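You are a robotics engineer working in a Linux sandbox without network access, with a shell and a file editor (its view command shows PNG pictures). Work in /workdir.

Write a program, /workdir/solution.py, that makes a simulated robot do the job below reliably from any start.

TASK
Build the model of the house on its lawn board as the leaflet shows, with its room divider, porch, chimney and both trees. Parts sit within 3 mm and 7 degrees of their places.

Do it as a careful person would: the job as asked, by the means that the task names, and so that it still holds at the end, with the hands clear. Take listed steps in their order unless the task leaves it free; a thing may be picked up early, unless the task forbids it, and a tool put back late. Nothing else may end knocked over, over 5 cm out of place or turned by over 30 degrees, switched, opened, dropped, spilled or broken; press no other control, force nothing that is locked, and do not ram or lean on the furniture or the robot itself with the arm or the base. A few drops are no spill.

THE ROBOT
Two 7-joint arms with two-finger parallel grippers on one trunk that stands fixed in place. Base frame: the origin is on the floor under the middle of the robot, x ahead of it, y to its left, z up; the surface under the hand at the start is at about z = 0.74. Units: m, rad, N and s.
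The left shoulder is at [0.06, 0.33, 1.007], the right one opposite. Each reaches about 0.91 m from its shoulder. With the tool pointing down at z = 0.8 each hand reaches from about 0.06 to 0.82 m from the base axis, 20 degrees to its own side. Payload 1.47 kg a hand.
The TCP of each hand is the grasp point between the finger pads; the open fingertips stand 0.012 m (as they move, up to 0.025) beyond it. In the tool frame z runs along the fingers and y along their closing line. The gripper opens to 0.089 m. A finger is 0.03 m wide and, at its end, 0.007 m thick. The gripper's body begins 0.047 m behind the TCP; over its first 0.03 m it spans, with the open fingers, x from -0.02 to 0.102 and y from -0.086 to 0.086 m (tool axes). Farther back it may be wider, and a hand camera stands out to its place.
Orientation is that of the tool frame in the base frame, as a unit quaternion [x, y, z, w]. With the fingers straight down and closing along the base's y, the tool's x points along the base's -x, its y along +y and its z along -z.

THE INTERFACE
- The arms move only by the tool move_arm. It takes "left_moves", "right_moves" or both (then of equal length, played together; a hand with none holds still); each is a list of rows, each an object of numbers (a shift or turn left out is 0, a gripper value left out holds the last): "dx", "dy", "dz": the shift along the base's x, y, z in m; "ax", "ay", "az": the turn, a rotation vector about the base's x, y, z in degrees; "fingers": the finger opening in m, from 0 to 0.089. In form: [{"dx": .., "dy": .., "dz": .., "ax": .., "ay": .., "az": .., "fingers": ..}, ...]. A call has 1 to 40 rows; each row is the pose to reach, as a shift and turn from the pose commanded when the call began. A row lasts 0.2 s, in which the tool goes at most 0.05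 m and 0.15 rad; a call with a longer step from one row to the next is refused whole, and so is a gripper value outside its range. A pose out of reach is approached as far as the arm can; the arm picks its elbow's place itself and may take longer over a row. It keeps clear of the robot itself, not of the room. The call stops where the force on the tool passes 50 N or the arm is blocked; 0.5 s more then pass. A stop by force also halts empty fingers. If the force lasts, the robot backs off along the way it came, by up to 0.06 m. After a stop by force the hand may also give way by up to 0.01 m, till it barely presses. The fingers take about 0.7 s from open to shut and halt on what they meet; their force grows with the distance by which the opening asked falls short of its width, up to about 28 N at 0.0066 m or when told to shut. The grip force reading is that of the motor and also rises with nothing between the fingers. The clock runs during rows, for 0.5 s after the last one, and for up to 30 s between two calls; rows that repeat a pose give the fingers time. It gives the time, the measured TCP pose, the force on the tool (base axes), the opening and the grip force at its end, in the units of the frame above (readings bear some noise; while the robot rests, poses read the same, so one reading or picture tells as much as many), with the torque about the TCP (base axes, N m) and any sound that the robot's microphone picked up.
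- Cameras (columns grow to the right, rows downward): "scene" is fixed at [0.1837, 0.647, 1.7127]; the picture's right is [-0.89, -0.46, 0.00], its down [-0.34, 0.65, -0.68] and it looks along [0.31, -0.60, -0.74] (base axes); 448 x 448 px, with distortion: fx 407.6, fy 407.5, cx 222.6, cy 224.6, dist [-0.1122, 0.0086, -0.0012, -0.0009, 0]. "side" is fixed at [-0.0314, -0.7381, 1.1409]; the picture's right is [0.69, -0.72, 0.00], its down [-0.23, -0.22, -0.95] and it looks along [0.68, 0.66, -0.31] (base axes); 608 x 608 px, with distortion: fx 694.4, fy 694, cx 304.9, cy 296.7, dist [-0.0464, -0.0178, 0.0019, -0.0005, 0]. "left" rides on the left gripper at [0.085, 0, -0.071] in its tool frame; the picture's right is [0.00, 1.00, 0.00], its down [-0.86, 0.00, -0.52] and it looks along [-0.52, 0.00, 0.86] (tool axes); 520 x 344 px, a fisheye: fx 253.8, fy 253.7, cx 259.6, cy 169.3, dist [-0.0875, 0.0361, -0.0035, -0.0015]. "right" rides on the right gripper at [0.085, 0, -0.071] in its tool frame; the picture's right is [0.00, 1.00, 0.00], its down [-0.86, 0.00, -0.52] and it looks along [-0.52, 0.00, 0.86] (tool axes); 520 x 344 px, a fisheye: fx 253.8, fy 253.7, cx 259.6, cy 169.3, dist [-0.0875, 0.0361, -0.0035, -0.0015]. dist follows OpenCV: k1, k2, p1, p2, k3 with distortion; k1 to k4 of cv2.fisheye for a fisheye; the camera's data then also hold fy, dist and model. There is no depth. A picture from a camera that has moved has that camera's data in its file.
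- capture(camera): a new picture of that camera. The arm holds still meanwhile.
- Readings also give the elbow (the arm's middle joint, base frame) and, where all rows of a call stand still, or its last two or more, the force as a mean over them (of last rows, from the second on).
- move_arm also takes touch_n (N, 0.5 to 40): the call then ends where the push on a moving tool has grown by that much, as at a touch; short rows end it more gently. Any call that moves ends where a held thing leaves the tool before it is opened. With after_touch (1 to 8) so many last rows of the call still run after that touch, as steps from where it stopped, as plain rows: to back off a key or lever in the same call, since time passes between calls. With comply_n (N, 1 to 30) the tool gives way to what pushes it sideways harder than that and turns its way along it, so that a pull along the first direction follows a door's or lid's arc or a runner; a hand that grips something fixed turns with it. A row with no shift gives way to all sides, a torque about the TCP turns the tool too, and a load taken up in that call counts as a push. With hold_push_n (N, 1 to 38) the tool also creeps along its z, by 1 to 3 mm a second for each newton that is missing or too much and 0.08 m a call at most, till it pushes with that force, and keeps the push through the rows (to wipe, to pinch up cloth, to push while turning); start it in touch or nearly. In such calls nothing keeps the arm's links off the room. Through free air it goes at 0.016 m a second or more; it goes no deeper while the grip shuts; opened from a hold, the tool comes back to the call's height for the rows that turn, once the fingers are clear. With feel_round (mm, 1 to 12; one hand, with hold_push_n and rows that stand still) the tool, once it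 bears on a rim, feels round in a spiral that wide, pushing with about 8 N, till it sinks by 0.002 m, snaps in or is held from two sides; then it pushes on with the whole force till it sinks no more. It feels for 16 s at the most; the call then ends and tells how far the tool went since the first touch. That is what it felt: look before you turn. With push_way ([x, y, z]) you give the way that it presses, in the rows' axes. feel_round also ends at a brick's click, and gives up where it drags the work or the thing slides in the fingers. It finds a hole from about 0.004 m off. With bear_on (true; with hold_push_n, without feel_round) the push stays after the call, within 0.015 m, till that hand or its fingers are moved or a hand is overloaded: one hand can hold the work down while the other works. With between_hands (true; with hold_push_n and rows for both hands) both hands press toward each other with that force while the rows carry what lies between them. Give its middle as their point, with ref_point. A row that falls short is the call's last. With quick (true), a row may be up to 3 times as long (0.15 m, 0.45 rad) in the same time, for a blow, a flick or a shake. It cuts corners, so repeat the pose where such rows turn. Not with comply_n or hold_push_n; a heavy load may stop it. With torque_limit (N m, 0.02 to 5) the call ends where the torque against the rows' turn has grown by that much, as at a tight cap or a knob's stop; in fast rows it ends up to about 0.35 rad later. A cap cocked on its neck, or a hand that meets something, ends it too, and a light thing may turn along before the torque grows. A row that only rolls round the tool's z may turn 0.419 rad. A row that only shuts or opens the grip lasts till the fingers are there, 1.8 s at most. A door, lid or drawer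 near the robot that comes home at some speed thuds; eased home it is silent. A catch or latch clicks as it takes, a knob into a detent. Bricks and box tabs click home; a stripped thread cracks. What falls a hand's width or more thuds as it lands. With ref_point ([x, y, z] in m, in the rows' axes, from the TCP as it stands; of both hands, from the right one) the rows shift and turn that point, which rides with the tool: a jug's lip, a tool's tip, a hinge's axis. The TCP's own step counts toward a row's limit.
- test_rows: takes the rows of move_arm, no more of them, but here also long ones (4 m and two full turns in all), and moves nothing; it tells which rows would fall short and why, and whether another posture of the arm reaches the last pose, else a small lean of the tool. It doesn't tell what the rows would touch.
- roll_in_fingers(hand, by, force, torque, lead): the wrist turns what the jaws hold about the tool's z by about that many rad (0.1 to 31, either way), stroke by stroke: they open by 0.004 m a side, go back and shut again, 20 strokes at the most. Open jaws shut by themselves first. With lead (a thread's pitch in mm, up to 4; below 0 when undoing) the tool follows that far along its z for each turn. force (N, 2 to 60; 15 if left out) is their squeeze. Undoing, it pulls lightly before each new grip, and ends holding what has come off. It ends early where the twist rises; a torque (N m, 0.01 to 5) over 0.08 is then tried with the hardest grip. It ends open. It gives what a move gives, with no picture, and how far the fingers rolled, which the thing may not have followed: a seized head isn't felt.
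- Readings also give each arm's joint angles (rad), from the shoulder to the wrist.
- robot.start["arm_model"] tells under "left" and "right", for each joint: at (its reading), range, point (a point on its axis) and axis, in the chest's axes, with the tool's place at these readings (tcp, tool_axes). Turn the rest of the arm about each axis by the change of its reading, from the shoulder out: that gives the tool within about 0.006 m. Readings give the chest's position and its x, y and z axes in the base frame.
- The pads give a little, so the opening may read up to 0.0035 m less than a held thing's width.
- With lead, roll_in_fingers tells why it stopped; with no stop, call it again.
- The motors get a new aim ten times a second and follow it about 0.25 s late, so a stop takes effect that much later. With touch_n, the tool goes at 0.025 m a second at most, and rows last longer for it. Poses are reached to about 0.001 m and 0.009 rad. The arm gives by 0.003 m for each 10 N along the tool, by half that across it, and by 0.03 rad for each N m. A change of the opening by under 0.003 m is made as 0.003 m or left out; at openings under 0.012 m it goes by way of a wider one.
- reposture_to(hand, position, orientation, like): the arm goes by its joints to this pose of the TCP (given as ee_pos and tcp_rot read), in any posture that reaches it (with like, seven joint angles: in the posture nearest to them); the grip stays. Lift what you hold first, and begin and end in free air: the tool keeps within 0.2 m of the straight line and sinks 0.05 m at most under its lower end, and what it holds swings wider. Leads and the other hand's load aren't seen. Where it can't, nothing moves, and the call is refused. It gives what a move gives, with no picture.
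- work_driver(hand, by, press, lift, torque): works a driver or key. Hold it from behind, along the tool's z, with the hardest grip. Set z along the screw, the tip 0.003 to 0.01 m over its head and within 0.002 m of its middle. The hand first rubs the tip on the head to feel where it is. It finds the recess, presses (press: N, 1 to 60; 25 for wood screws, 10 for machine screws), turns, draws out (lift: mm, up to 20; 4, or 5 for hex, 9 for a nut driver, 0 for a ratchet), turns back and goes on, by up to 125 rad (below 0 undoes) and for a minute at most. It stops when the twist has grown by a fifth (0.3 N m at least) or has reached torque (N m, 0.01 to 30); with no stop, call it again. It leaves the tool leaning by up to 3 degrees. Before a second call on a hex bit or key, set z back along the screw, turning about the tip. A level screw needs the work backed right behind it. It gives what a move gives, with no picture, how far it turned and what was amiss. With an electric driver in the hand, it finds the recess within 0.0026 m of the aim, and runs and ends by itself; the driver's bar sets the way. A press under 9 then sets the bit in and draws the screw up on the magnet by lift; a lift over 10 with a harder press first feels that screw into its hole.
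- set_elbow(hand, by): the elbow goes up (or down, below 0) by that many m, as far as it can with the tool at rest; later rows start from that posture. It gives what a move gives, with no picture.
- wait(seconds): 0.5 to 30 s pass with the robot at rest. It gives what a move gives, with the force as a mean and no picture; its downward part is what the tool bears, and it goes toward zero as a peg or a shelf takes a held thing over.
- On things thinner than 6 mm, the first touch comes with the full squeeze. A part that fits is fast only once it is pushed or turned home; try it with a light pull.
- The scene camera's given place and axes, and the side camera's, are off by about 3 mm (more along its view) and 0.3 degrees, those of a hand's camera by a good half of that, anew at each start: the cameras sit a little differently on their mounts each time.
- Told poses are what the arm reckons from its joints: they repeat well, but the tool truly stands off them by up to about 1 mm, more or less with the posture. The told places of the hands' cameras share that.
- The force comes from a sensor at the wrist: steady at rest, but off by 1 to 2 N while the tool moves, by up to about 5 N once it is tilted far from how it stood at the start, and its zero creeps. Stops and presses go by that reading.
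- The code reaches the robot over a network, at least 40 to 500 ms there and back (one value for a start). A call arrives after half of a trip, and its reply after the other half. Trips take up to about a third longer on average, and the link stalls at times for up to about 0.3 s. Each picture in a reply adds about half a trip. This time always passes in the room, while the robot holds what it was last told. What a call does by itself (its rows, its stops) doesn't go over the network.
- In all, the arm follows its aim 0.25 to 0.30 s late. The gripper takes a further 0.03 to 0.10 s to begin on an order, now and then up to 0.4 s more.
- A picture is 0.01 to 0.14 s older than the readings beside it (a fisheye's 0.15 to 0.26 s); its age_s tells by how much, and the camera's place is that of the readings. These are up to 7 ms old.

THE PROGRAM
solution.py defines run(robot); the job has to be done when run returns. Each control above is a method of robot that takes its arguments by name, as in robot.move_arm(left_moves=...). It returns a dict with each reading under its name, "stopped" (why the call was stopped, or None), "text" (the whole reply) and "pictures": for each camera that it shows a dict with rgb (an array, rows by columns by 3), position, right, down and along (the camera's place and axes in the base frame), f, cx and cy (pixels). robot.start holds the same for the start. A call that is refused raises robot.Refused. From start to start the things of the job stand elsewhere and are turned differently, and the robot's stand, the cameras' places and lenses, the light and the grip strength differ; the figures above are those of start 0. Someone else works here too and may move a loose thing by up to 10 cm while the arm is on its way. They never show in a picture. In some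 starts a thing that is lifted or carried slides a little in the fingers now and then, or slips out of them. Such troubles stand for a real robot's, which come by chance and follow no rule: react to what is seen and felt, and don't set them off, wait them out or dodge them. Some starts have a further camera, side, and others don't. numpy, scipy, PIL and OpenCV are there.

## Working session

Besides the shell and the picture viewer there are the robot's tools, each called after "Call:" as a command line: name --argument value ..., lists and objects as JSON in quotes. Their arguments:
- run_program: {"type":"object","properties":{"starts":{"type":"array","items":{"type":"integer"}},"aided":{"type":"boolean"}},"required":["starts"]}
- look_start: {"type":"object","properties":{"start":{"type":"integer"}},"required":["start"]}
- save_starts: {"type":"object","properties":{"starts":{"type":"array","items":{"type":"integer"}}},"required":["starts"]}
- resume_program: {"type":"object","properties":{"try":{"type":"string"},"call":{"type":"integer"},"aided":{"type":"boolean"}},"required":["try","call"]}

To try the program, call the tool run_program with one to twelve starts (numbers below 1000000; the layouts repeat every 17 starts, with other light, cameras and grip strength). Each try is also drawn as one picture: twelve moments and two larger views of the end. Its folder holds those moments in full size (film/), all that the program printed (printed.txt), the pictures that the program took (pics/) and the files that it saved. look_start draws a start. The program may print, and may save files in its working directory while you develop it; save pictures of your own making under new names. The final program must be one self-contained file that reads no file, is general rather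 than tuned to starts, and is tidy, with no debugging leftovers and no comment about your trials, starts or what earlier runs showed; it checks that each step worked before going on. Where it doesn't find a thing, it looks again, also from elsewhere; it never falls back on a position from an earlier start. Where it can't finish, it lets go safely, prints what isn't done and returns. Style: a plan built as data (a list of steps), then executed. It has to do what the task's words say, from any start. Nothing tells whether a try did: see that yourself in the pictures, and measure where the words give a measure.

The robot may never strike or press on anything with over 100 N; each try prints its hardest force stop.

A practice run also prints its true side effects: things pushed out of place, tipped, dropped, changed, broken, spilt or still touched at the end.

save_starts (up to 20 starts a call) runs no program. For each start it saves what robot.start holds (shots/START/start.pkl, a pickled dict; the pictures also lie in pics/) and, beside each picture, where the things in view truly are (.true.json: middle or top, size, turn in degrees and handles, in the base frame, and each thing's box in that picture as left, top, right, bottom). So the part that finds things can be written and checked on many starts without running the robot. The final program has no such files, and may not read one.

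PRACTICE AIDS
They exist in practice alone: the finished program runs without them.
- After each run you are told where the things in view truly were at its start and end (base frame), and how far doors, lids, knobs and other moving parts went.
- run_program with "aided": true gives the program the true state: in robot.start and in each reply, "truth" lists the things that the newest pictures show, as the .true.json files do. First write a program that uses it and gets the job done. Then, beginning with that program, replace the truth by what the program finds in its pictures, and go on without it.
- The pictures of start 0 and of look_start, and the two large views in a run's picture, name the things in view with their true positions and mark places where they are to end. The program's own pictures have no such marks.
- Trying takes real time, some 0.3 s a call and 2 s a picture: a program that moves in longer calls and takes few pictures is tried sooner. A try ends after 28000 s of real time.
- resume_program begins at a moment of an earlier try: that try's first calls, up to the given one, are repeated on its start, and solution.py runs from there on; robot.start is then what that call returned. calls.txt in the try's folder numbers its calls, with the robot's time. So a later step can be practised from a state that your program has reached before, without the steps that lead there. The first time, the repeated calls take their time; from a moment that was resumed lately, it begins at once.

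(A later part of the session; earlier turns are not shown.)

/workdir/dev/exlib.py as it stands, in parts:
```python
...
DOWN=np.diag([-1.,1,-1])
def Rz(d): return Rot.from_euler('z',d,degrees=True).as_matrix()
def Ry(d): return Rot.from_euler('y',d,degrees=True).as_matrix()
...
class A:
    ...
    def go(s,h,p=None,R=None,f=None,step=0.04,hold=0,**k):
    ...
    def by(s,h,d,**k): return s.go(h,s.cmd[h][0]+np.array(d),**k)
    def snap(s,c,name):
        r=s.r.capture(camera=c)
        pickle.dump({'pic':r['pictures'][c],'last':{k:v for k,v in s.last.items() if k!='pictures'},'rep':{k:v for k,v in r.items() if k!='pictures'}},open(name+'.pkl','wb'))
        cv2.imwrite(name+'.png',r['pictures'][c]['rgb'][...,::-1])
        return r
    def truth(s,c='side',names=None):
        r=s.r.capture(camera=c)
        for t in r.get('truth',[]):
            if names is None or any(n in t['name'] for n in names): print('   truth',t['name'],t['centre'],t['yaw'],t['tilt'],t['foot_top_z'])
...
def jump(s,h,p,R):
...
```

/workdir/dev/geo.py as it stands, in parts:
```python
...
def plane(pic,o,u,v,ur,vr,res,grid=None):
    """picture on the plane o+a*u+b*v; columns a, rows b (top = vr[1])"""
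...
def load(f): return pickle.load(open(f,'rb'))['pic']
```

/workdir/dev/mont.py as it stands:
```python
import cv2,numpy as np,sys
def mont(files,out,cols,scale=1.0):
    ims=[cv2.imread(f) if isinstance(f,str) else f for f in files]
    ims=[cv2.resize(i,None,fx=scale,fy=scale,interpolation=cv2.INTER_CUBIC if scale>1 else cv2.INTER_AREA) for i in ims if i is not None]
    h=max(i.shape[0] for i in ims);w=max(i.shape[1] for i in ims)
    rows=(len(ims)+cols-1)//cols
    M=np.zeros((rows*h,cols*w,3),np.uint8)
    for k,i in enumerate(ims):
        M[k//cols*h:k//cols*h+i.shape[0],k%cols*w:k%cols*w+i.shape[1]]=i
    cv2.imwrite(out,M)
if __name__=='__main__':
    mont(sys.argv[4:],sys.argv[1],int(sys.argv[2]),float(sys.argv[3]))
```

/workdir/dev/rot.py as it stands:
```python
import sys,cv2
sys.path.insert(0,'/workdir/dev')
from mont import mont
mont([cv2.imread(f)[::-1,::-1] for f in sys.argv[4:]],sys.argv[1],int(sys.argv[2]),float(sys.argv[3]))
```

```bash
cd /workdir; cut -c1-260 runs/004_start0/printed.txt | head -60;  R=runs/004_start0; python3 dev/rot.py view/a.png 3 1.2 $R/hand_{open,25,80}.png $R/{divider,doorway,window,gable}_{face,edge,held}.png
```

```text
jump right [0.45   0.0473 1.0496] err [-0.2  0.3  0.1] [ 0.09 -0.    0.  ] q0 [1.595, -0.761, -0.983, 2.089, -0.611, 1.543, -2.354] like [ 0.58 -0.08 -0.05  2.16  1.17  0.87  1.38] 0.0 got [0.665, -0.084, -0.133, 2.166, 1.166, 0.866, 1.377] dt 5.1 []
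jump left [0.45 0.1  1.05] err [0.2 0.1 0.6] [ 0.23 -0.11  0.11] q0 [-0.415, 0.133, -0.229, 1.735, 0.03, 1.279, 2.491] like [ 0.59 -0.09 -0.06  1.9  -0.01  1.33  0.54] 0.0 got [0.517, -0.091, 0.017, 1.902, -0.002, 1.33, 0.536] dt 3.1 []
go left [0.45 0.1  1.05] err mm [0.2 0.2 0.6] deg [ 0.11 -0.11  0.23] F [0.3, -0.1, -0.2] M [0.01, 0.05, -0.01] w 0.0249 0.1 t 10.7 []
go left [0.45 0.1  1.05] err mm [7.1 4.8 0.4] deg [-0.16  1.94  3.4 ] F [18.4, 0.5, -1.6] M [0.06, 1.35, 1.89] w 0.0249 0.0 t 14.0 []
go left [0.45 0.1  1.05] err mm [6.6 5.2 0.6] deg [0.   1.78 3.97] F [17.7, 0.6, -1.0] M [0.03, 1.29, 1.81] w 0.0072 0.1 t 16.0 []
go left [0.45 0.1  1.05] err mm [6.6 4.9 0.5] deg [-0.16  1.78  3.97] F [17.6, 0.9, -1.1] M [0.01, 1.3, 1.79] w 0.0796 0.0 t 18.4 []
go left [0.45 0.1  1.05] err mm [6.6 5.  0.7] deg [0.   1.78 3.97] F [18.1, 0.6, -1.1] M [0.06, 1.36, 1.8] w 0.0249 0.1 t 20.7 []
jump left [0.6031 0.2961 0.95  ] err [0.7 0.6 0. ] [-0.16  0.16  0.22] q0 [0.545, -0.058, -0.035, 1.861, 0.014, 1.365, -0.997] like [ 0.16  0.26 -0.11  1.76  0.03  1.12 -1.57] 0.0 got [0.183, 0.267, -0.138, 1.756, 0.044, 1.126, -1.573] dt 1.6 []
go left [0.6031 0.2961 0.856 ] err mm [0.1 0.4 1. ] deg [-0.08 -0.08  0.06] F [-0.1, 0.3, 0.3] M [-0.04, -0.01, 0.0] w 0.0249 0.0 t 23.6 []
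go left [0.6031 0.2961 0.816 ] err mm [0.3 0.  0.4] deg [-0.08 -0.08  0.06] F [0.1, -0.1, 0.3] M [0.01, 0.01, 0.0] w 0.0249 0.1 t 25.3 []
go left [0.6031 0.2961 0.816 ] err mm [ 0.   0.1 -0.1] deg [-0.08 -0.08 -0.11] F [-0.1, 0.1, 0.4] M [-0.02, 0.02, -0.01] w 0.008 27.7 t 26.8 []
go left [0.5981 0.2962 0.816 ] err mm [2.1 0.2 1. ] deg [-0.09 -0.73 -0.27] F [4.1, 0.1, 0.2] M [0.0, -0.2, -0.07] w 0.008 27.5 t 27.9 []
go left [0.5931 0.2964 0.816 ] err mm [ 3.2 -0.1  2.1] deg [-0.18 -0.97 -0.11] F [5.4, -0.1, 0.6] M [-0.01, -0.25, -0.03] w 0.008 27.1 t 29.1 []
go left [0.5881 0.2966 0.816 ] err mm [3.1 0.1 2.2] deg [-0.1  -0.89 -0.11] F [4.5, -0.1, 0.8] M [-0.01, -0.2, -0.02] w 0.008 28.0 t 30.2 []
go left [0.5831 0.2968 0.816 ] err mm [2.9 0.2 2.3] deg [-0.1  -0.89 -0.11] F [5.3, -0.2, 0.4] M [-0.03, -0.2, 0.0] w 0.008 27.8 t 31.4 []
   truth room divider [0.587, 0.297, 0.787] -92.0 1 [0.753, 0.821]
   truth wall holder [0.676, 0.294, 0.749] -92.0 0 [0.74, 0.758]
   truth small parts holder [0.51, -0.27, 0.749] -90.0 0 [0.74, 0.758]
go left [0.5881 0.2966 0.816 ] err mm [-0.1  0.   0.1] deg [-0.08 -0.08  0.06] F [0.2, 0.2, -0.3] M [-0.03, 0.03, 0.0] w 0.008 27.8 t 32.9 []
go left [0.5931 0.2964 0.816 ] err mm [-3.5  0.2 -0.1] deg [-0.07  0.73 -0.11] F [-6.6, -0.1, 4.1] M [0.05, 0.37, -0.01] w 0.008 27.6 t 34.0 []
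go left [0.5981 0.2962 0.816 ] err mm [-3.3  0.3  0.1] deg [-0.07  0.73  0.06] F [-6.5, 0.7, 3.6] M [0.0, 0.35, -0.01] w 0.008 27.9 t 35.2 []
go left [0.6031 0.2961 0.816 ] err mm [-2.9  0.1  0.2] deg [-0.07  0.57  0.06] F [-4.9, 0.3, 3.3] M [0.0, 0.28, 0.0] w 0.008 28.1 t 36.3 []
   truth room divider [0.6, 0.297, 0.785] -92.0 1 [0.75, 0.819]
   truth wall holder [0.687, 0.293, 0.749] -92.0 0 [0.74, 0.758]
   truth small parts holder [0.51, -0.27, 0.749] -90.0 0 [0.74, 0.758]
go left [0.6031 0.2961 0.8185] err mm [-2.9  0.  -2.3] deg [-0.07  0.57  0.06] F [-3.5, 0.7, -0.1] M [0.05, 0.22, -0.01] w 0.008 28.8 t 37.8 []
go left [0.6031 0.2961 0.821 ] err mm [-2.5  0.4 -2.1] deg [-0.15  0.65  0.06] F [-3.7, 0.1, -1.2] M [-0.07, 0.21, 0.0] w 0.008 27.6 t 38.9 []
go left [0.6031 0.2961 0.8235] err mm [-2.8  0.  -2. ] deg [-0.07  0.57  0.06] F [-2.9, -0.2, -0.9] M [0.02, 0.18, 0.0] w 0.008 27.8 t 40.0 []
go left [0.6031 0.2961 0.826 ] err mm [-0.1  0.6  0.4] deg [-0.08 -0.08  0.06] F [-0.2, 0.1, -0.3] M [-0.02, -0.03, 0.0] w 0.008 27.8 t 41.2 []
go left [0.6031 0.2961 0.97  ] err mm [-0.4  0.2  0.2] deg [-0.08 -0.08  0.06] F [0.0, -0.2, 0.1] M [0.02, 0.01, 0.0] w 0.008 28.1 t 42.9 []
jump left [0.45 0.1  1.05] err [-0.6  0.   0.1] [ 0.11 -0.    0.  ] q0 [0.152, 0.244, -0.101, 1.726, 0.028, 1.171, -1.564] like [ 0.59 -0.09 -0.06  1.9  -0.01  1.33  0.54] 0.0 got [0.457, -0.093, 0.073, 1.904, 0.005, 1.33, 0.529] dt 3.6 []
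go left [0.45 0.17 1.05] err mm [-0.4  0.6  0. ] deg [0. 0. 0.] F [0.5, 0.1, 0.1] M [-0.01, 0.08, -0.01] w 0.008 27.7 t 48.0 []
go left [0.45 0.17 1.05] err mm [-0.3  0.3 -0.4] deg [ 0.24  0.08 -0.16] F [0.0, 0.1, 0.1] M [-0.02, 0.0, 0.0] w 0.008 27.6 t 51.3 []
jump left [0.6031 0.2961 0.97  ] err [0.4 0.6 0. ] [-0.08  0.08  0.06] q0 [0.506, -0.197, -0.105, 2.011, -0.023, 1.328, -1.164] like [ 0.16  0.25 -0.11  1.72  0.03  1.17 -1.56] 0.0 got [0.175, 0.251, -0.129, 1.717, 0.037, 1.176, -1.569] dt 1.8 []
go left [0.6031 0.2961 0.828 ] err mm [ 0.4 -0.1 -0.3] deg [-0.16  0.   -0.11] F [0.3, -0.1, 0.0] M [0.01, 0.03, -0.01] w 0.008 28.2 t 54.6 []
go left [0.6031 0.2961 0.813 ] err mm [ 0.5 -0.1 10.9] deg [-0.08  0.08 -0.11] F [-0.1, 0.1, 0.1] M [-0.01, -0.02, 0.01] w 0.008 28.3 t 56.7 ["stopped in row 6 (left hand): the force on the tool changed by as much as was asked; the commanded pose now lies on t
go left [0.6036 0.296  0.8239] err mm [0. 0. 0.] deg [0. 0. 0.] F [0.0, 0.0, 0.3] M [0.0, 0.0, 0.01] w 0.0249 0.1 t 58.3 []
go left [0.6036 0.296  0.9239] err mm [-0.9  0.1 -0.6] deg [0. 0. 0.] F [-0.1, -0.2, 0.2] M [0.04, -0.03, 0.0] w 0.0249 0.1 t 60.4 []
   truth room divider [0.567, 0.298, 0.758] -92.0 115 [0.74, 0.776]
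   truth wall holder [0.687, 0.293, 0.749] -92.0 0 [0.74, 0.758]
jump left [0.647  0.2945 0.95  ] err [-0.3 -0.   0.3] [-0.08  0.08  0.06] q0 [0.152, 0.286, -0.099, 1.806, 0.035, 1.052, -1.567] like [ 0.15  0.41 -0.12  1.55  0.05  1.18 -1.58] 0.0 got [0.136, 0.415, -0.094, 1.543, 0.042, 1.187, -1.573] dt 2.5 []
go left [0.647  0.2945 0.863 ] err mm [0.6 0.2 0.5] deg [-0.08  0.08  0.06] F [-0.1, 0.0, 0.5] M [0.0, -0.02, -0.01] w 0.0249 0.1 t 64.2 []
go left [0.647  0.2945 0.823 ] err mm [ 0.2  0.3 -0.7] deg [-0.08  0.24 -0.11] F [0.0, 0.1, 0.1] M [-0.02, 0.0, -0.01] w 0.0249 0.0 t 65.9 []
go left [0.647  0.2945 0.823 ] err mm [-0.5  0.3  0.2] deg [-0.07  0.41 -0.11] F [-2.0, 0.1, 0.0] M [0.02, 0.09, 0.0] w 0.008 28.0 t 67.4 []
go left [0.647  0.2945 0.8255] err mm [-0.7  0.2 -0.2] deg [-0.08  0.24 -0.11] F [-0.9, 0.1, -0.3] M [-0.01, 0.11, 0.0] w 0.008 28.2 t 68.5 []
go left [0.647  0.2945 0.828 ] err mm [-0.4  0.2 -0.4] deg [-0.07  0.57  0.06] F [-2.2, 0.6, -1.4] M [-0.02, 0.17, -0.01] w 0.008 28.2 t 69.7 []
go left [0.647  0.2945 0.8305] err mm [-0.4  0.2  0. ] deg [-0.08  0.08 -0.11] F [0.2, 0.0, -0.5] M [0.0, 0.03, 0.0] w 0.008 28.0 t 70.8 []
go left [0.647  0.2945 0.833 ] err mm [-0.4  0.3  0.1] deg [-0.08  0.08 -0.11] F [-0.2, -0.1, -0.5] M [0.01, -0.04, -0.01] w 0.008 27.6 t 72.0 []
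go left [0.647  0.2945 0.97  ] err mm [-0.4 -0.2  0.8] deg [-0.08  0.08  0.06] F [0.0, 0.2, -0.2] M [-0.04, 0.0, 0.0] w 0.008 27.7 t 73.6 []
jump left [0.45 0.1  1.05] err [-0.3 -0.1  0.3] [ 0.    0.11 -0.23] q0 [0.112, 0.405, -0.065, 1.497, 0.028, 1.243, -1.564] like [ 0.59 -0.09 -0.06  1.9  -0.01  1.33  0.54] 0.0 got [0.482, -0.091, 0.049, 1.902, 0.005, 1.332, 0.525] dt 3.7 []
go left [0.45 0.17 1.05] err mm [0.  0.2 0.1] deg [ 0.    0.11 -0.23] F [0.0, -0.3, -0.1] M [0.04, 0.0, 0.0] w 0.008 27.7 t 78.7 []
go left [0.45 0.17 1.05] err mm [-0.4 -0.2  0.6] deg [ 0.08  0.24 -0.16] F [0.2, 0.1, -0.3] M [-0.01, 0.02, 0.0] w 0.008 28.2 t 82.1 []
jump left [0.647  0.2945 0.97  ] err [ 0.2  0.8 -0.1] [0.   0.   0.06] q0 [0.634, -0.201, -0.218, 2.007, -0.045, 1.333, -1.145] like [ 0.15  0.4  -0.12  1.5   0.05  1.24 -1.58] 0.0 got [0.171, 0.407, -0.141, 1.503, 0.058, 1.237, -1.581] dt 1.9 []
go left [0.647  0.2945 0.835 ] err mm [-0.1 -0.4  1.1] deg [0.   0.   0.06] F [0.2, 0.1, -0.6] M [-0.02, 0.03, 0.0] w 0.008 28.1 t 86.4 []
go left [0.647  0.2945 0.82  ] err mm [ 0.4 -0.  11.1] deg [-0.16  0.    0.06] F [0.0, 0.3, 0.1] M [-0.06, 0.02, 0.0] w 0.008 27.7 t 88.6 ["stopped in row 6 (left hand): the force on the tool changed by as much as was asked; the commanded pose now lies on the 
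go left [0.6474 0.2945 0.8311] err mm [ 0.   0.  -0.9] deg [0. 0. 0.] F [-0.1, 0.2, 0.0] M [-0.03, -0.01, 0.0] w 0.0256 0.1 t 91.0 []
go left [0.6474 0.2945 0.9311] err mm [-0.2 -0.4 -0.5] deg [ 0.08 -0.08  0.  ] F [0.0, 0.3, -0.1] M [-0.05, 0.0, 0.0] w 0.0253 0.0 t 92.3 []
   truth doorway wall [0.645, 0.294, 0.788] -92.0 1 [0.75, 0.826]
   truth wall holder [0.69, 0.293, 0.749] -92.0 0 [0.74, 0.758]
jump left [0.691 0.293 0.95 ] err [-0.6  0.3 -0.3] [-0.08  0.08  0.06] q0 [0.148, 0.428, -0.106, 1.581, 0.051, 1.134, -1.576] like [ 0.14  0.59 -0.12  1.28  0.07  1.28 -1.58] 0.0 got [0.126, 0.586, -0.098, 1.281, 0.058, 1.278, -1.578] dt 1.7 []
```

View /workdir/view/a.png

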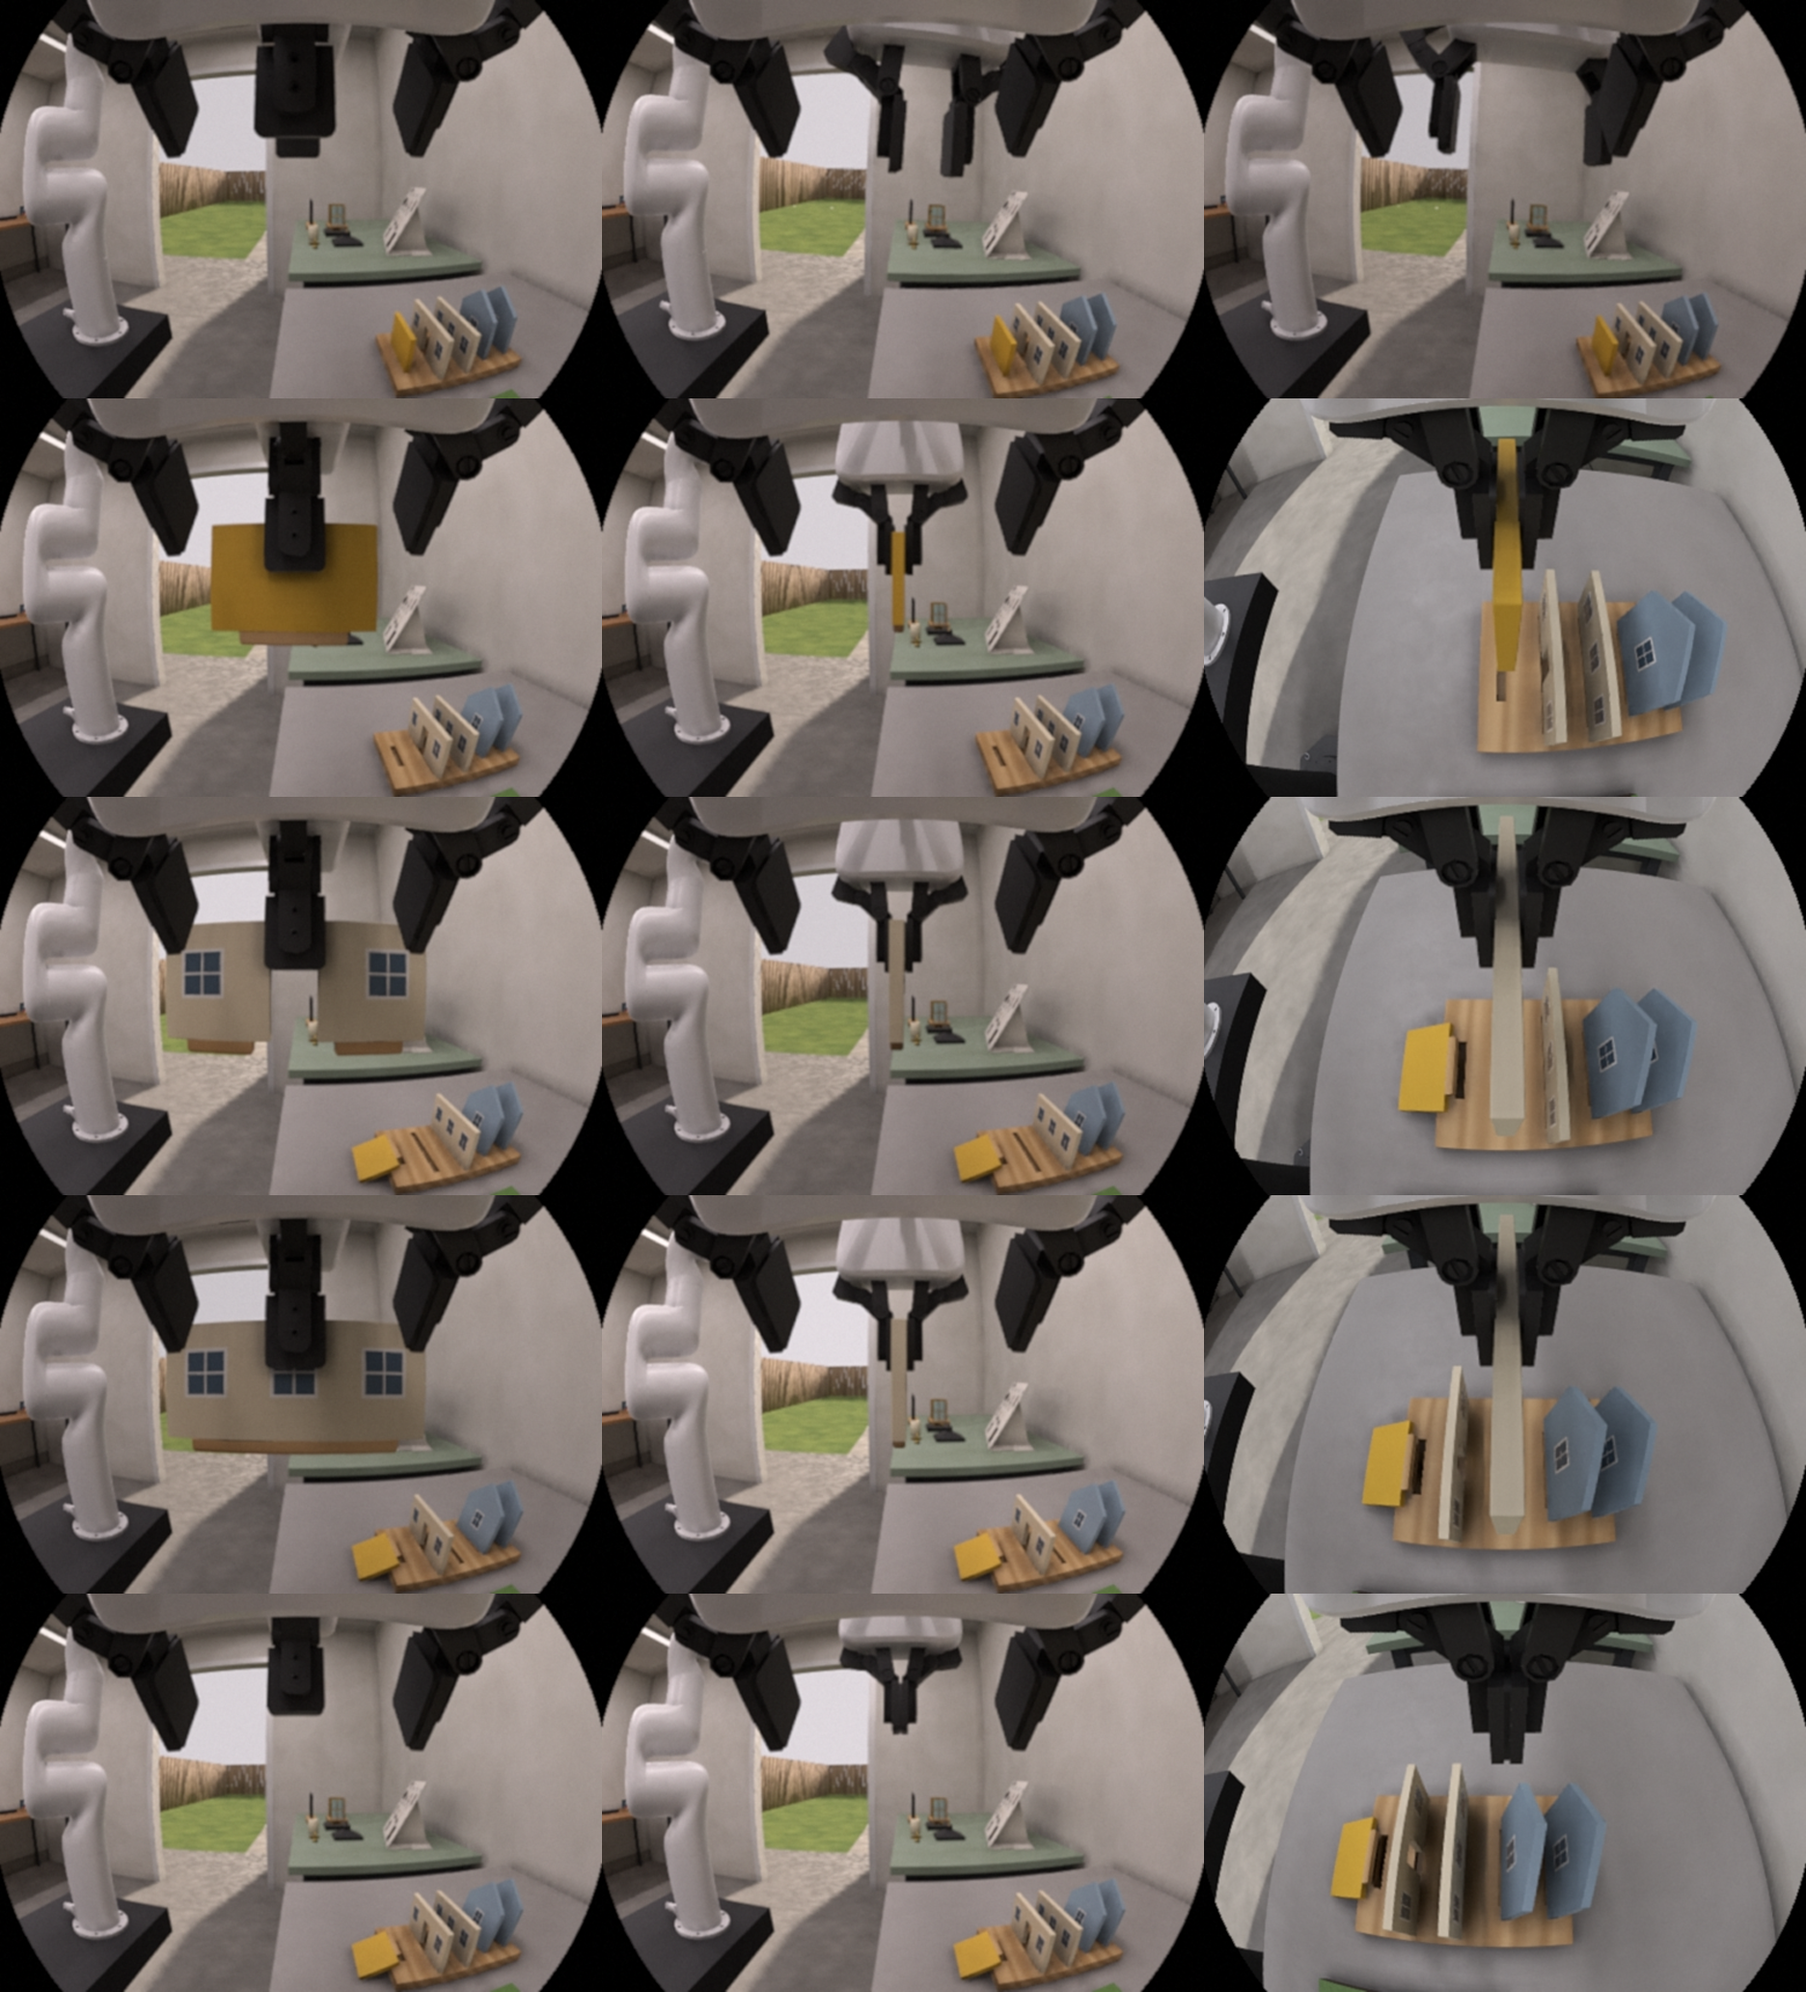

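```bash
cd /workdir; cut -c1-200 runs/004_start0/printed.txt | sed -n '60,86p'
```

```text
jump left [0.691 0.293 0.95 ] err [-0.6  0.3 -0.3] [-0.08  0.08  0.06] q0 [0.148, 0.428, -0.106, 1.581, 0.051, 1.134, -1.576] like [ 0.14  0.59 -0.12  1.28  0.07  1.28 -1.58] 0.0 got [0.126, 0.586, -0
go left [0.691 0.293 0.863] err mm [0.7 0.5 0.3] deg [-0.16  0.    0.06] F [-0.2, 0.0, -0.1] M [0.0, -0.04, 0.0] w 0.0253 0.2 t 95.5 []
go left [0.691 0.293 0.823] err mm [ 0.2 -0.3  0.8] deg [-0.16  0.    0.06] F [-0.1, -0.1, 0.2] M [0.01, -0.01, 0.0] w 0.0253 0.0 t 97.2 []
go left [0.691 0.293 0.823] err mm [-0.4 -0.1  0.2] deg [-0.08  0.24  0.06] F [-2.4, 0.3, 0.0] M [-0.04, 0.14, -0.02] w 0.008 27.9 t 99.1 []
go left [0.691  0.293  0.8255] err mm [-0.7  0.2 -0.2] deg [0.   0.16 0.06] F [-1.1, 0.1, -0.7] M [0.0, 0.05, -0.02] w 0.008 28.4 t 100.2 []
go left [0.691 0.293 0.828] err mm [-0.1  0.4 -0.6] deg [-0.08  0.24  0.06] F [-2.1, -0.1, -1.3] M [-0.03, 0.11, -0.02] w 0.008 28.1 t 101.4 []
go left [0.691  0.293  0.8305] err mm [-1.2  0.  -1.3] deg [-0.08  0.08  0.06] F [0.3, 0.3, -0.9] M [-0.05, 0.05, 0.0] w 0.008 28.2 t 103.3 []
go left [0.691 0.293 0.833] err mm [0.6 0.4 0.3] deg [-0.16  0.    0.06] F [0.2, 0.2, -1.0] M [-0.04, 0.03, 0.0] w 0.008 28.4 t 105.2 []
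go left [0.691 0.293 0.97 ] err mm [-0.7  0.4  0.1] deg [-0.16  0.    0.06] F [0.0, 0.0, -0.5] M [0.0, 0.0, 0.0] w 0.008 28.0 t 107.0 []
jump left [0.45 0.1  1.05] err [-0.2  0.4  0. ] [ 0.    0.   -0.23] q0 [0.101, 0.581, -0.066, 1.23, 0.038, 1.332, -1.567] like [ 0.59 -0.09 -0.06  1.9  -0.01  1.33  0.54] 0.0 got [0.546, -0.093, -0.01
go left [0.45 0.17 1.05] err mm [-0.2 -0.1 -0.3] deg [ 0.    0.   -0.23] F [-0.4, 0.3, -0.7] M [-0.04, -0.07, 0.01] w 0.008 27.7 t 112.1 []
go left [0.45 0.17 1.05] err mm [0.3 0.5 0.5] deg [0.08 0.08 0.16] F [0.2, 0.0, -0.9] M [0.0, 0.02, 0.0] w 0.008 27.9 t 115.5 []
jump left [0.691 0.293 0.97 ] err [ 0.9  0.5 -0.1] [-0.08  0.24  0.06] q0 [0.588, -0.197, -0.18, 2.007, -0.038, 1.33, -1.147] like [ 0.14  0.58 -0.12  1.23  0.07  1.33 -1.58] 0.0 got [0.122, 0.59, -0.
go left [0.691 0.293 0.835] err mm [0.6 0.4 0.3] deg [-0.   -0.16  0.06] F [0.2, -0.1, -0.7] M [0.0, 0.02, 0.0] w 0.008 28.0 t 119.2 []
go left [0.691 0.293 0.82 ] err mm [-0.5 -0.3  3.2] deg [-0.08  0.24  0.06] F [-0.6, 0.0, 0.1] M [0.03, -0.03, 0.01] w 0.008 27.4 t 122.1 ["stopped in row 9 (left hand): the force on the tool changed 
go left [0.6905 0.2927 0.8232] err mm [0. 0. 0.] deg [0. 0. 0.] F [0.0, 0.0, 0.1] M [-0.01, -0.01, 0.0] w 0.0253 0.0 t 123.6 []
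go left [0.6905 0.2927 0.9232] err mm [-0.1  0.   0.4] deg [0. 0. 0.] F [-0.1, -0.2, 0.2] M [0.01, -0.02, 0.0] w 0.0253 0.0 t 125.2 []
   truth window wall [0.691, 0.293, 0.788] -92.0 0 [0.75, 0.825]
   truth wall holder [0.69, 0.293, 0.749] -92.0 0 [0.74, 0.758]
jump left [0.735  0.2915 0.95  ] err [-0.5 -0.2 -0.3] [ 0.24 -0.09  0.06] q0 [0.105, 0.602, -0.066, 1.33, 0.042, 1.215, -1.569] like [ 0.11  0.82 -0.12  0.89  0.09  1.43 -1.58] 0.0 got [0.087, 0.815, 
go left [0.735  0.2915 0.893 ] err mm [-0.1  0.1  1.1] deg [ 0.24 -0.09  0.06] F [-0.3, -0.2, 0.1] M [0.02, -0.05, 0.0] w 0.0253 0.1 t 128.1 []
go left [0.735  0.2915 0.853 ] err mm [ 7.8 -0.2 20.3] deg [ 0.12 -2.43 -0.03] F [3.9, 1.2, 19.7] M [-0.09, -0.49, 0.02] w 0.0264 3.0 t 129.7 []
go left [0.735  0.2915 0.853 ] err mm [ 7.  -0.2 23.2] deg [-0.04 -2.27 -0.03] F [3.1, 1.5, 22.8] M [0.15, -0.24, 0.0] w 0.0 20.4 t 131.3 []
go left [0.735  0.2915 0.8555] err mm [ 6.5 -0.1 20.8] deg [-0.28 -2.02  0.06] F [2.5, -0.4, 21.2] M [-0.28, -0.24, -0.05] w 0.0 20.5 t 132.4 []
go left [0.735  0.2915 0.858 ] err mm [ 6.  -0.2 18.5] deg [-0.03 -1.78  0.06] F [2.2, 0.5, 17.9] M [-0.08, -0.19, -0.03] w 0.0 20.5 t 133.6 []
go left [0.735  0.2915 0.8605] err mm [ 5.1 -0.3 16.3] deg [-0.03 -1.62  0.06] F [2.0, 1.4, 16.3] M [0.08, -0.15, 0.01] w 0.0 20.3 t 134.7 []
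go left [0.735  0.2915 0.863 ] err mm [ 4.3 -0.1 13.9] deg [-0.11 -1.38  0.06] F [1.5, -0.3, 14.0] M [-0.18, -0.13, -0.02] w 0.0 20.5 t 135.9 []
```

```bash
cd /workdir; cat > dev/t1.py <<'E'
import sys;sys.path.insert(0,'dev')
from geo import *
from mont import mont
R='runs/004_start0/'
def P(n,o,ur,vr,res=0.0002): return plane(load(R+n+'.pkl'),o,[1,0,0],[0,0,1],ur,vr,res,0.01)
a=P('divider_edge',[0.447,0.17,1.05],(-0.06,0.06),(-0.08,0.09))
b=P('hand_25',[0.454,0.105,1.05],(-0.06,0.06),(-0.08,0.09))
c=P('doorway_face',[0.447,0.096,1.05],(-0.03,0.09),(-0.08,0.09))
d=[cv2.imread(R+n+'.png')[::-1,::-1] for n in ('window_above','window_back','gable_above')]
d=np.hstack([cv2.resize(i,(600,397)) for i in d])
cv2.imwrite('view/a.png',np.vstack([np.hstack([a,b,c])[:,:1800],d]))
E
python3 dev/t1.py
```

```text
(no output)
```

View /workdir/view/a.png

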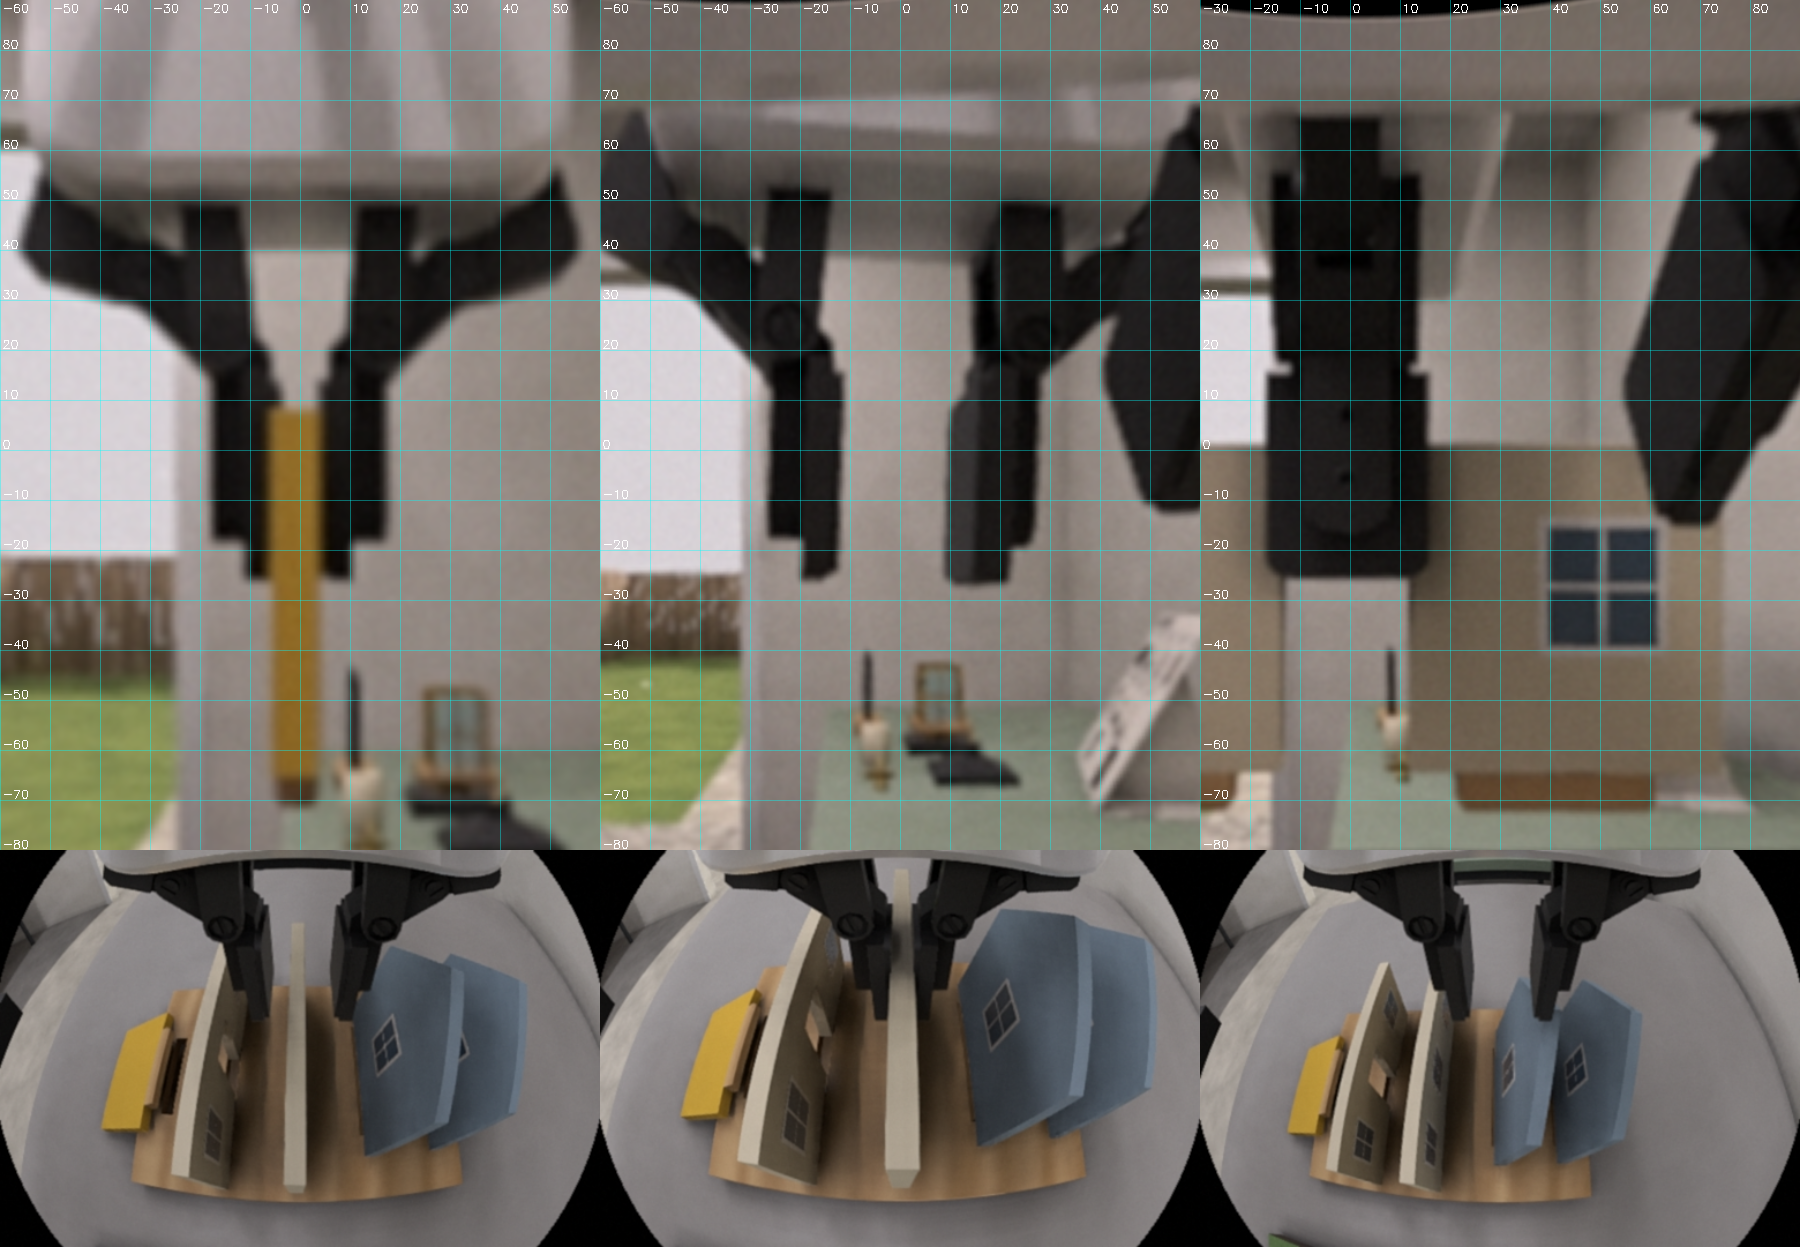

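```bash
cd /workdir; cat > dev/ex4.py <<'E'
def run(robot):
    a=A(robot)
    # leaning grasp of the far gable is tried last, on a rack with all walls
    Rv=Rz(-90)@Ry(-55)@DOWN
    def view(target,dist,Rv=Rv):
        along=Rv@np.array([-0.5175,0,0.8557])
        return np.array(target)-along*dist-Rv@np.array([0.085,0,-0.071])
    S=np.array([0.45,-0.10,1.05])
    a.jump('left',view(S+[0,0,-0.045],0.16),Rv)
    a.snap('left','bg')
    h='right'
    for name,xy,z,yaw,w,dz in [('door',(0.482,-0.214),0.812,90,0.022,-0.01),('column',(0.482,-0.27),0.818,180,0.025,0),('chimney',(0.538,-0.326),0.878,180,0.04,0.05),
          ('maple',(0.464,-0.421),0.797,180,0.055,-0.01),('fir',(0.441,-0.135),0.768,56+90,0.055,-0.02),('roof',(0.682,-0.34),0.818,111,0.025,0)]:
        R=Rz(yaw)@DOWN
        a.jump(h,[*xy,1.0],R);a.go(h,[*xy,z+0.06],f=w,hold=1);a.snap(h,name+'_above');a.go(h,[*xy,z],step=0.015,touch_n=5)
        a.go(h,f=0.0,hold=2);a.snap(h,name+'_grip')
        for i in range(2): a.by(h,[0,0,0.004],hold=1)
        a.go(h,[*xy,1.03],hold=2); a.snap(h,name+'_held')
        T=S+[0,-0.07*(name=='roof'),dz]
        a.jump(h,T,Rz(180)@DOWN); a.snap('left',name+'_face')
        a.go(h,R=Rz(135)@DOWN); a.snap('left',name+'_diag')
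        a.go(h,R=Rz(90)@DOWN); a.snap('left',name+'_edge')
        if name=='roof':
            a.go(h,T+[0,0,0.09]);a.snap('left',name+'_under90')
            a.go(h,R=Rz(135)@DOWN); a.snap('left',name+'_under135')
            a.go(h,R=Rz(180)@DOWN); a.snap('left',name+'_under180')
        a.jump(h,[*xy,1.03],R); a.go(h,[*xy,z+0.012])
        a.go(h,[*xy,z-0.003],step=0.002,touch_n=6,hold=1)
        a.go(h,f=w,hold=2); a.go(h,[*xy,1.0]); a.truth('side',[name])
    a.jump(h,[0.4,-0.3,1.05],DOWN)
E
cat dev/exlib.py dev/ex4.py > solution.py
```

```text
(no output)
```

Call:
run_program --starts '[0]' --aided true

```text
start 0: the program ran to its end; ended at 212 s after 141 calls; force stops 0; side effects: none; picture: runs/005_start0/film.png
truly, at the start (base frame, m): room divider middle [0.603, 0.296, 0.784], turned -92.0 degrees; doorway wall middle [0.647, 0.295, 0.788], turned -92.0 degrees; window wall middle [0.691, 0.293, 0.788], turned -92.0 degrees; gable wall middle [0.735, 0.291, 0.806], turned -92.0 degrees; gable wall middle [0.779, 0.289, 0.806], turned -92.0 degrees; model door middle [0.482, -0.214, 0.777], turned -90.0 degrees; porch column middle [0.482, -0.27, 0.782], turned -90.0 degrees; porch column middle [0.482, -0.326, 0.782], turned -90.0 degrees; model fir middle [0.441, -0.135, 0.755], turned -34.0 degrees; model maple middle [0.464, -0.421, 0.772], turned 47.0 degrees; model chimney middle [0.538, -0.326, 0.818], turned -90.0 degrees; porch canopy middle [0.476, 0.026, 0.745], turned -96.0 degrees; model roof middle [0.682, -0.34, 0.771], turned 111.0 degrees; small parts holder middle [0.51, -0.27, 0.749], turned -90.0 degrees; lawn board middle [0.63, 0.0, 0.75], turned -90.0 degrees
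truly, at the end (base frame, m): room divider middle [0.603, 0.296, 0.784], turned -92.0 degrees; doorway wall middle [0.647, 0.295, 0.788], turned -92.0 degrees; window wall middle [0.691, 0.293, 0.788], turned -92.0 degrees; gable wall middle [0.735, 0.291, 0.806], turned -92.0 degrees; gable wall middle [0.779, 0.289, 0.806], turned -92.0 degrees; model door middle [0.482, -0.214, 0.777], turned -90.0 degrees; porch column middle [0.482, -0.27, 0.782], turned -90.0 degrees; porch column middle [0.482, -0.326, 0.782], turned -90.0 degrees; model fir middle [0.443, -0.14, 0.755], turned -33.0 degrees; model maple middle [0.464, -0.422, 0.772], turned 47.0 degrees; model chimney middle [0.478, -0.036, 0.756], turned -96.0 degrees; porch canopy middle [0.476, 0.028, 0.745], turned -96.0 degrees; model roof middle [0.668, -0.343, 0.771], turned 109.0 degrees; small parts holder middle [0.51, -0.27, 0.749], turned -90.0 degrees; lawn board middle [0.63, 0.0, 0.75], turned -90.0 degrees
 w 0.0101 27.3 t 179.6 []
go right [ 0.682 -0.34   1.03 ] err mm [-0.6  0.2  0.4] deg [ 0.12 -0.22  0.1 ] F [-0.4, 0.1, -0.9] M [-0.01, -0.06, 0.0] w 0.0101 27.5 t 181.9 []
jump right [ 0.45 -0.17  1.05] err [-0.7  0.3  0.2] [-0.   -0.11  0.23] q0 [-0.096, 0.548, 0.126, 1.114, -0.065, 1.482, 1.22] like [ 0.43 -0.2  -0.04  2.01 -0.01  1.33  0.4 ] 0.0 got [0.422, -0.197, -0.03, 2.012, -0.007, 1.325, 0.393] dt 2.5 []
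go right [ 0.45 -0.17  1.05] err mm [0.4 0.3 0.1] deg [-0.04 -0.11 -0.03] F [-0.3, 0.1, -1.1] M [0.0, -0.04, 0.0] w 0.0101 27.7 t 186.8 []
go right [ 0.45 -0.17  1.05] err mm [ 0.3  0.3 -0.4] deg [0.   0.   0.16] F [0.0, 0.0, -1.2] M [-0.01, 0.01, 0.0] w 0.0101 27.8 t 189.3 []
go right [ 0.45 -0.17  1.14] err mm [-0.4  0.  -0.4] deg [0.   0.16 0.16] F [-0.1, -0.2, -1.2] M [0.04, 0.0, -0.02] w 0.0101 27.9 t 190.9 []
go right [ 0.45 -0.17  1.14] err mm [ 0.3 -0.4  0.3] deg [-0.06  0.15 -0.03] F [-0.4, -0.1, -1.1] M [0.01, -0.05, -0.01] w 0.0101 27.7 t 193.4 []
go right [ 0.45 -0.17  1.14] err mm [ 0.1  0.3 -0.2] deg [ 0.23  0.23 -0.11] F [-0.2, 0.0, -1.2] M [0.0, -0.02, -0.01] w 0.0101 28.5 t 195.8 []
jump right [ 0.682 -0.34   1.03 ] err [ 0.2 -0.2  0.7] [-0.04 -0.25 -0.22] q0 [0.358, -0.161, 0.026, 1.717, 0.009, 1.588, 0.384] like [-0.12  0.56  0.17  1.1  -0.09  1.49  1.23] 0.0 got [-0.141, 0.553, 0.199, 1.11, -0.105, 1.482, 1.246] dt 2.3 []
go right [ 0.682 -0.34   0.83 ] err mm [0.7 0.2 3.5] deg [-0.04 -0.25  0.03] F [-0.3, 0.0, 0.4] M [0.0, -0.05, 0.0] w 0.0 22.9 t 200.1 ['stopped in row 6 (right hand): the held thing left the tool; the commanded pose is now the measured one']
go right [ 0.682 -0.34   0.815] err mm [ 1.2 -0.3 12.5] deg [-0.03  0.16 -0.  ] F [-0.2, -0.1, 0.6] M [0.0, -0.02, 0.0] w 0.0 22.5 t 202.3 ["stopped in row 8 (right hand): the force on the tool changed by as much as was asked; the commanded pose now lies on the row's line, as far along as t"]
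go right [ 0.6832 -0.3403  0.8275] err mm [-0.5  1.2  0.8] deg [0.06 0.09 0.  ] F [0.5, 0.4, 2.1] M [0.04, 0.02, -0.02] w 0.0249 0.1 t 204.1 []
go right [ 0.682 -0.34   1.   ] err mm [-0.8  0.4 -0.5] deg [0. 0. 0.] F [-0.4, 0.2, 0.2] M [-0.02, -0.04, 0.0] w 0.0249 0.1 t 206.0 []
   truth model roof [0.668, -0.343, 0.771] 109.0 0 [0.74, 0.803]
jump right [ 0.4  -0.3   1.05] err [ 0.5 -0.5  0. ] [ 0.11 -0.11 -0.23] q0 [-0.117, 0.538, 0.15, 1.222, -0.079, 1.388, 1.232] like [ 0.91 -0.61 -0.62  2.23 -0.34  1.43 -2.71] 0.0 got [0.881, -0.6, -0.602, 2.236, -0.33, 1.424, -2.724] dt 5.9 []
```

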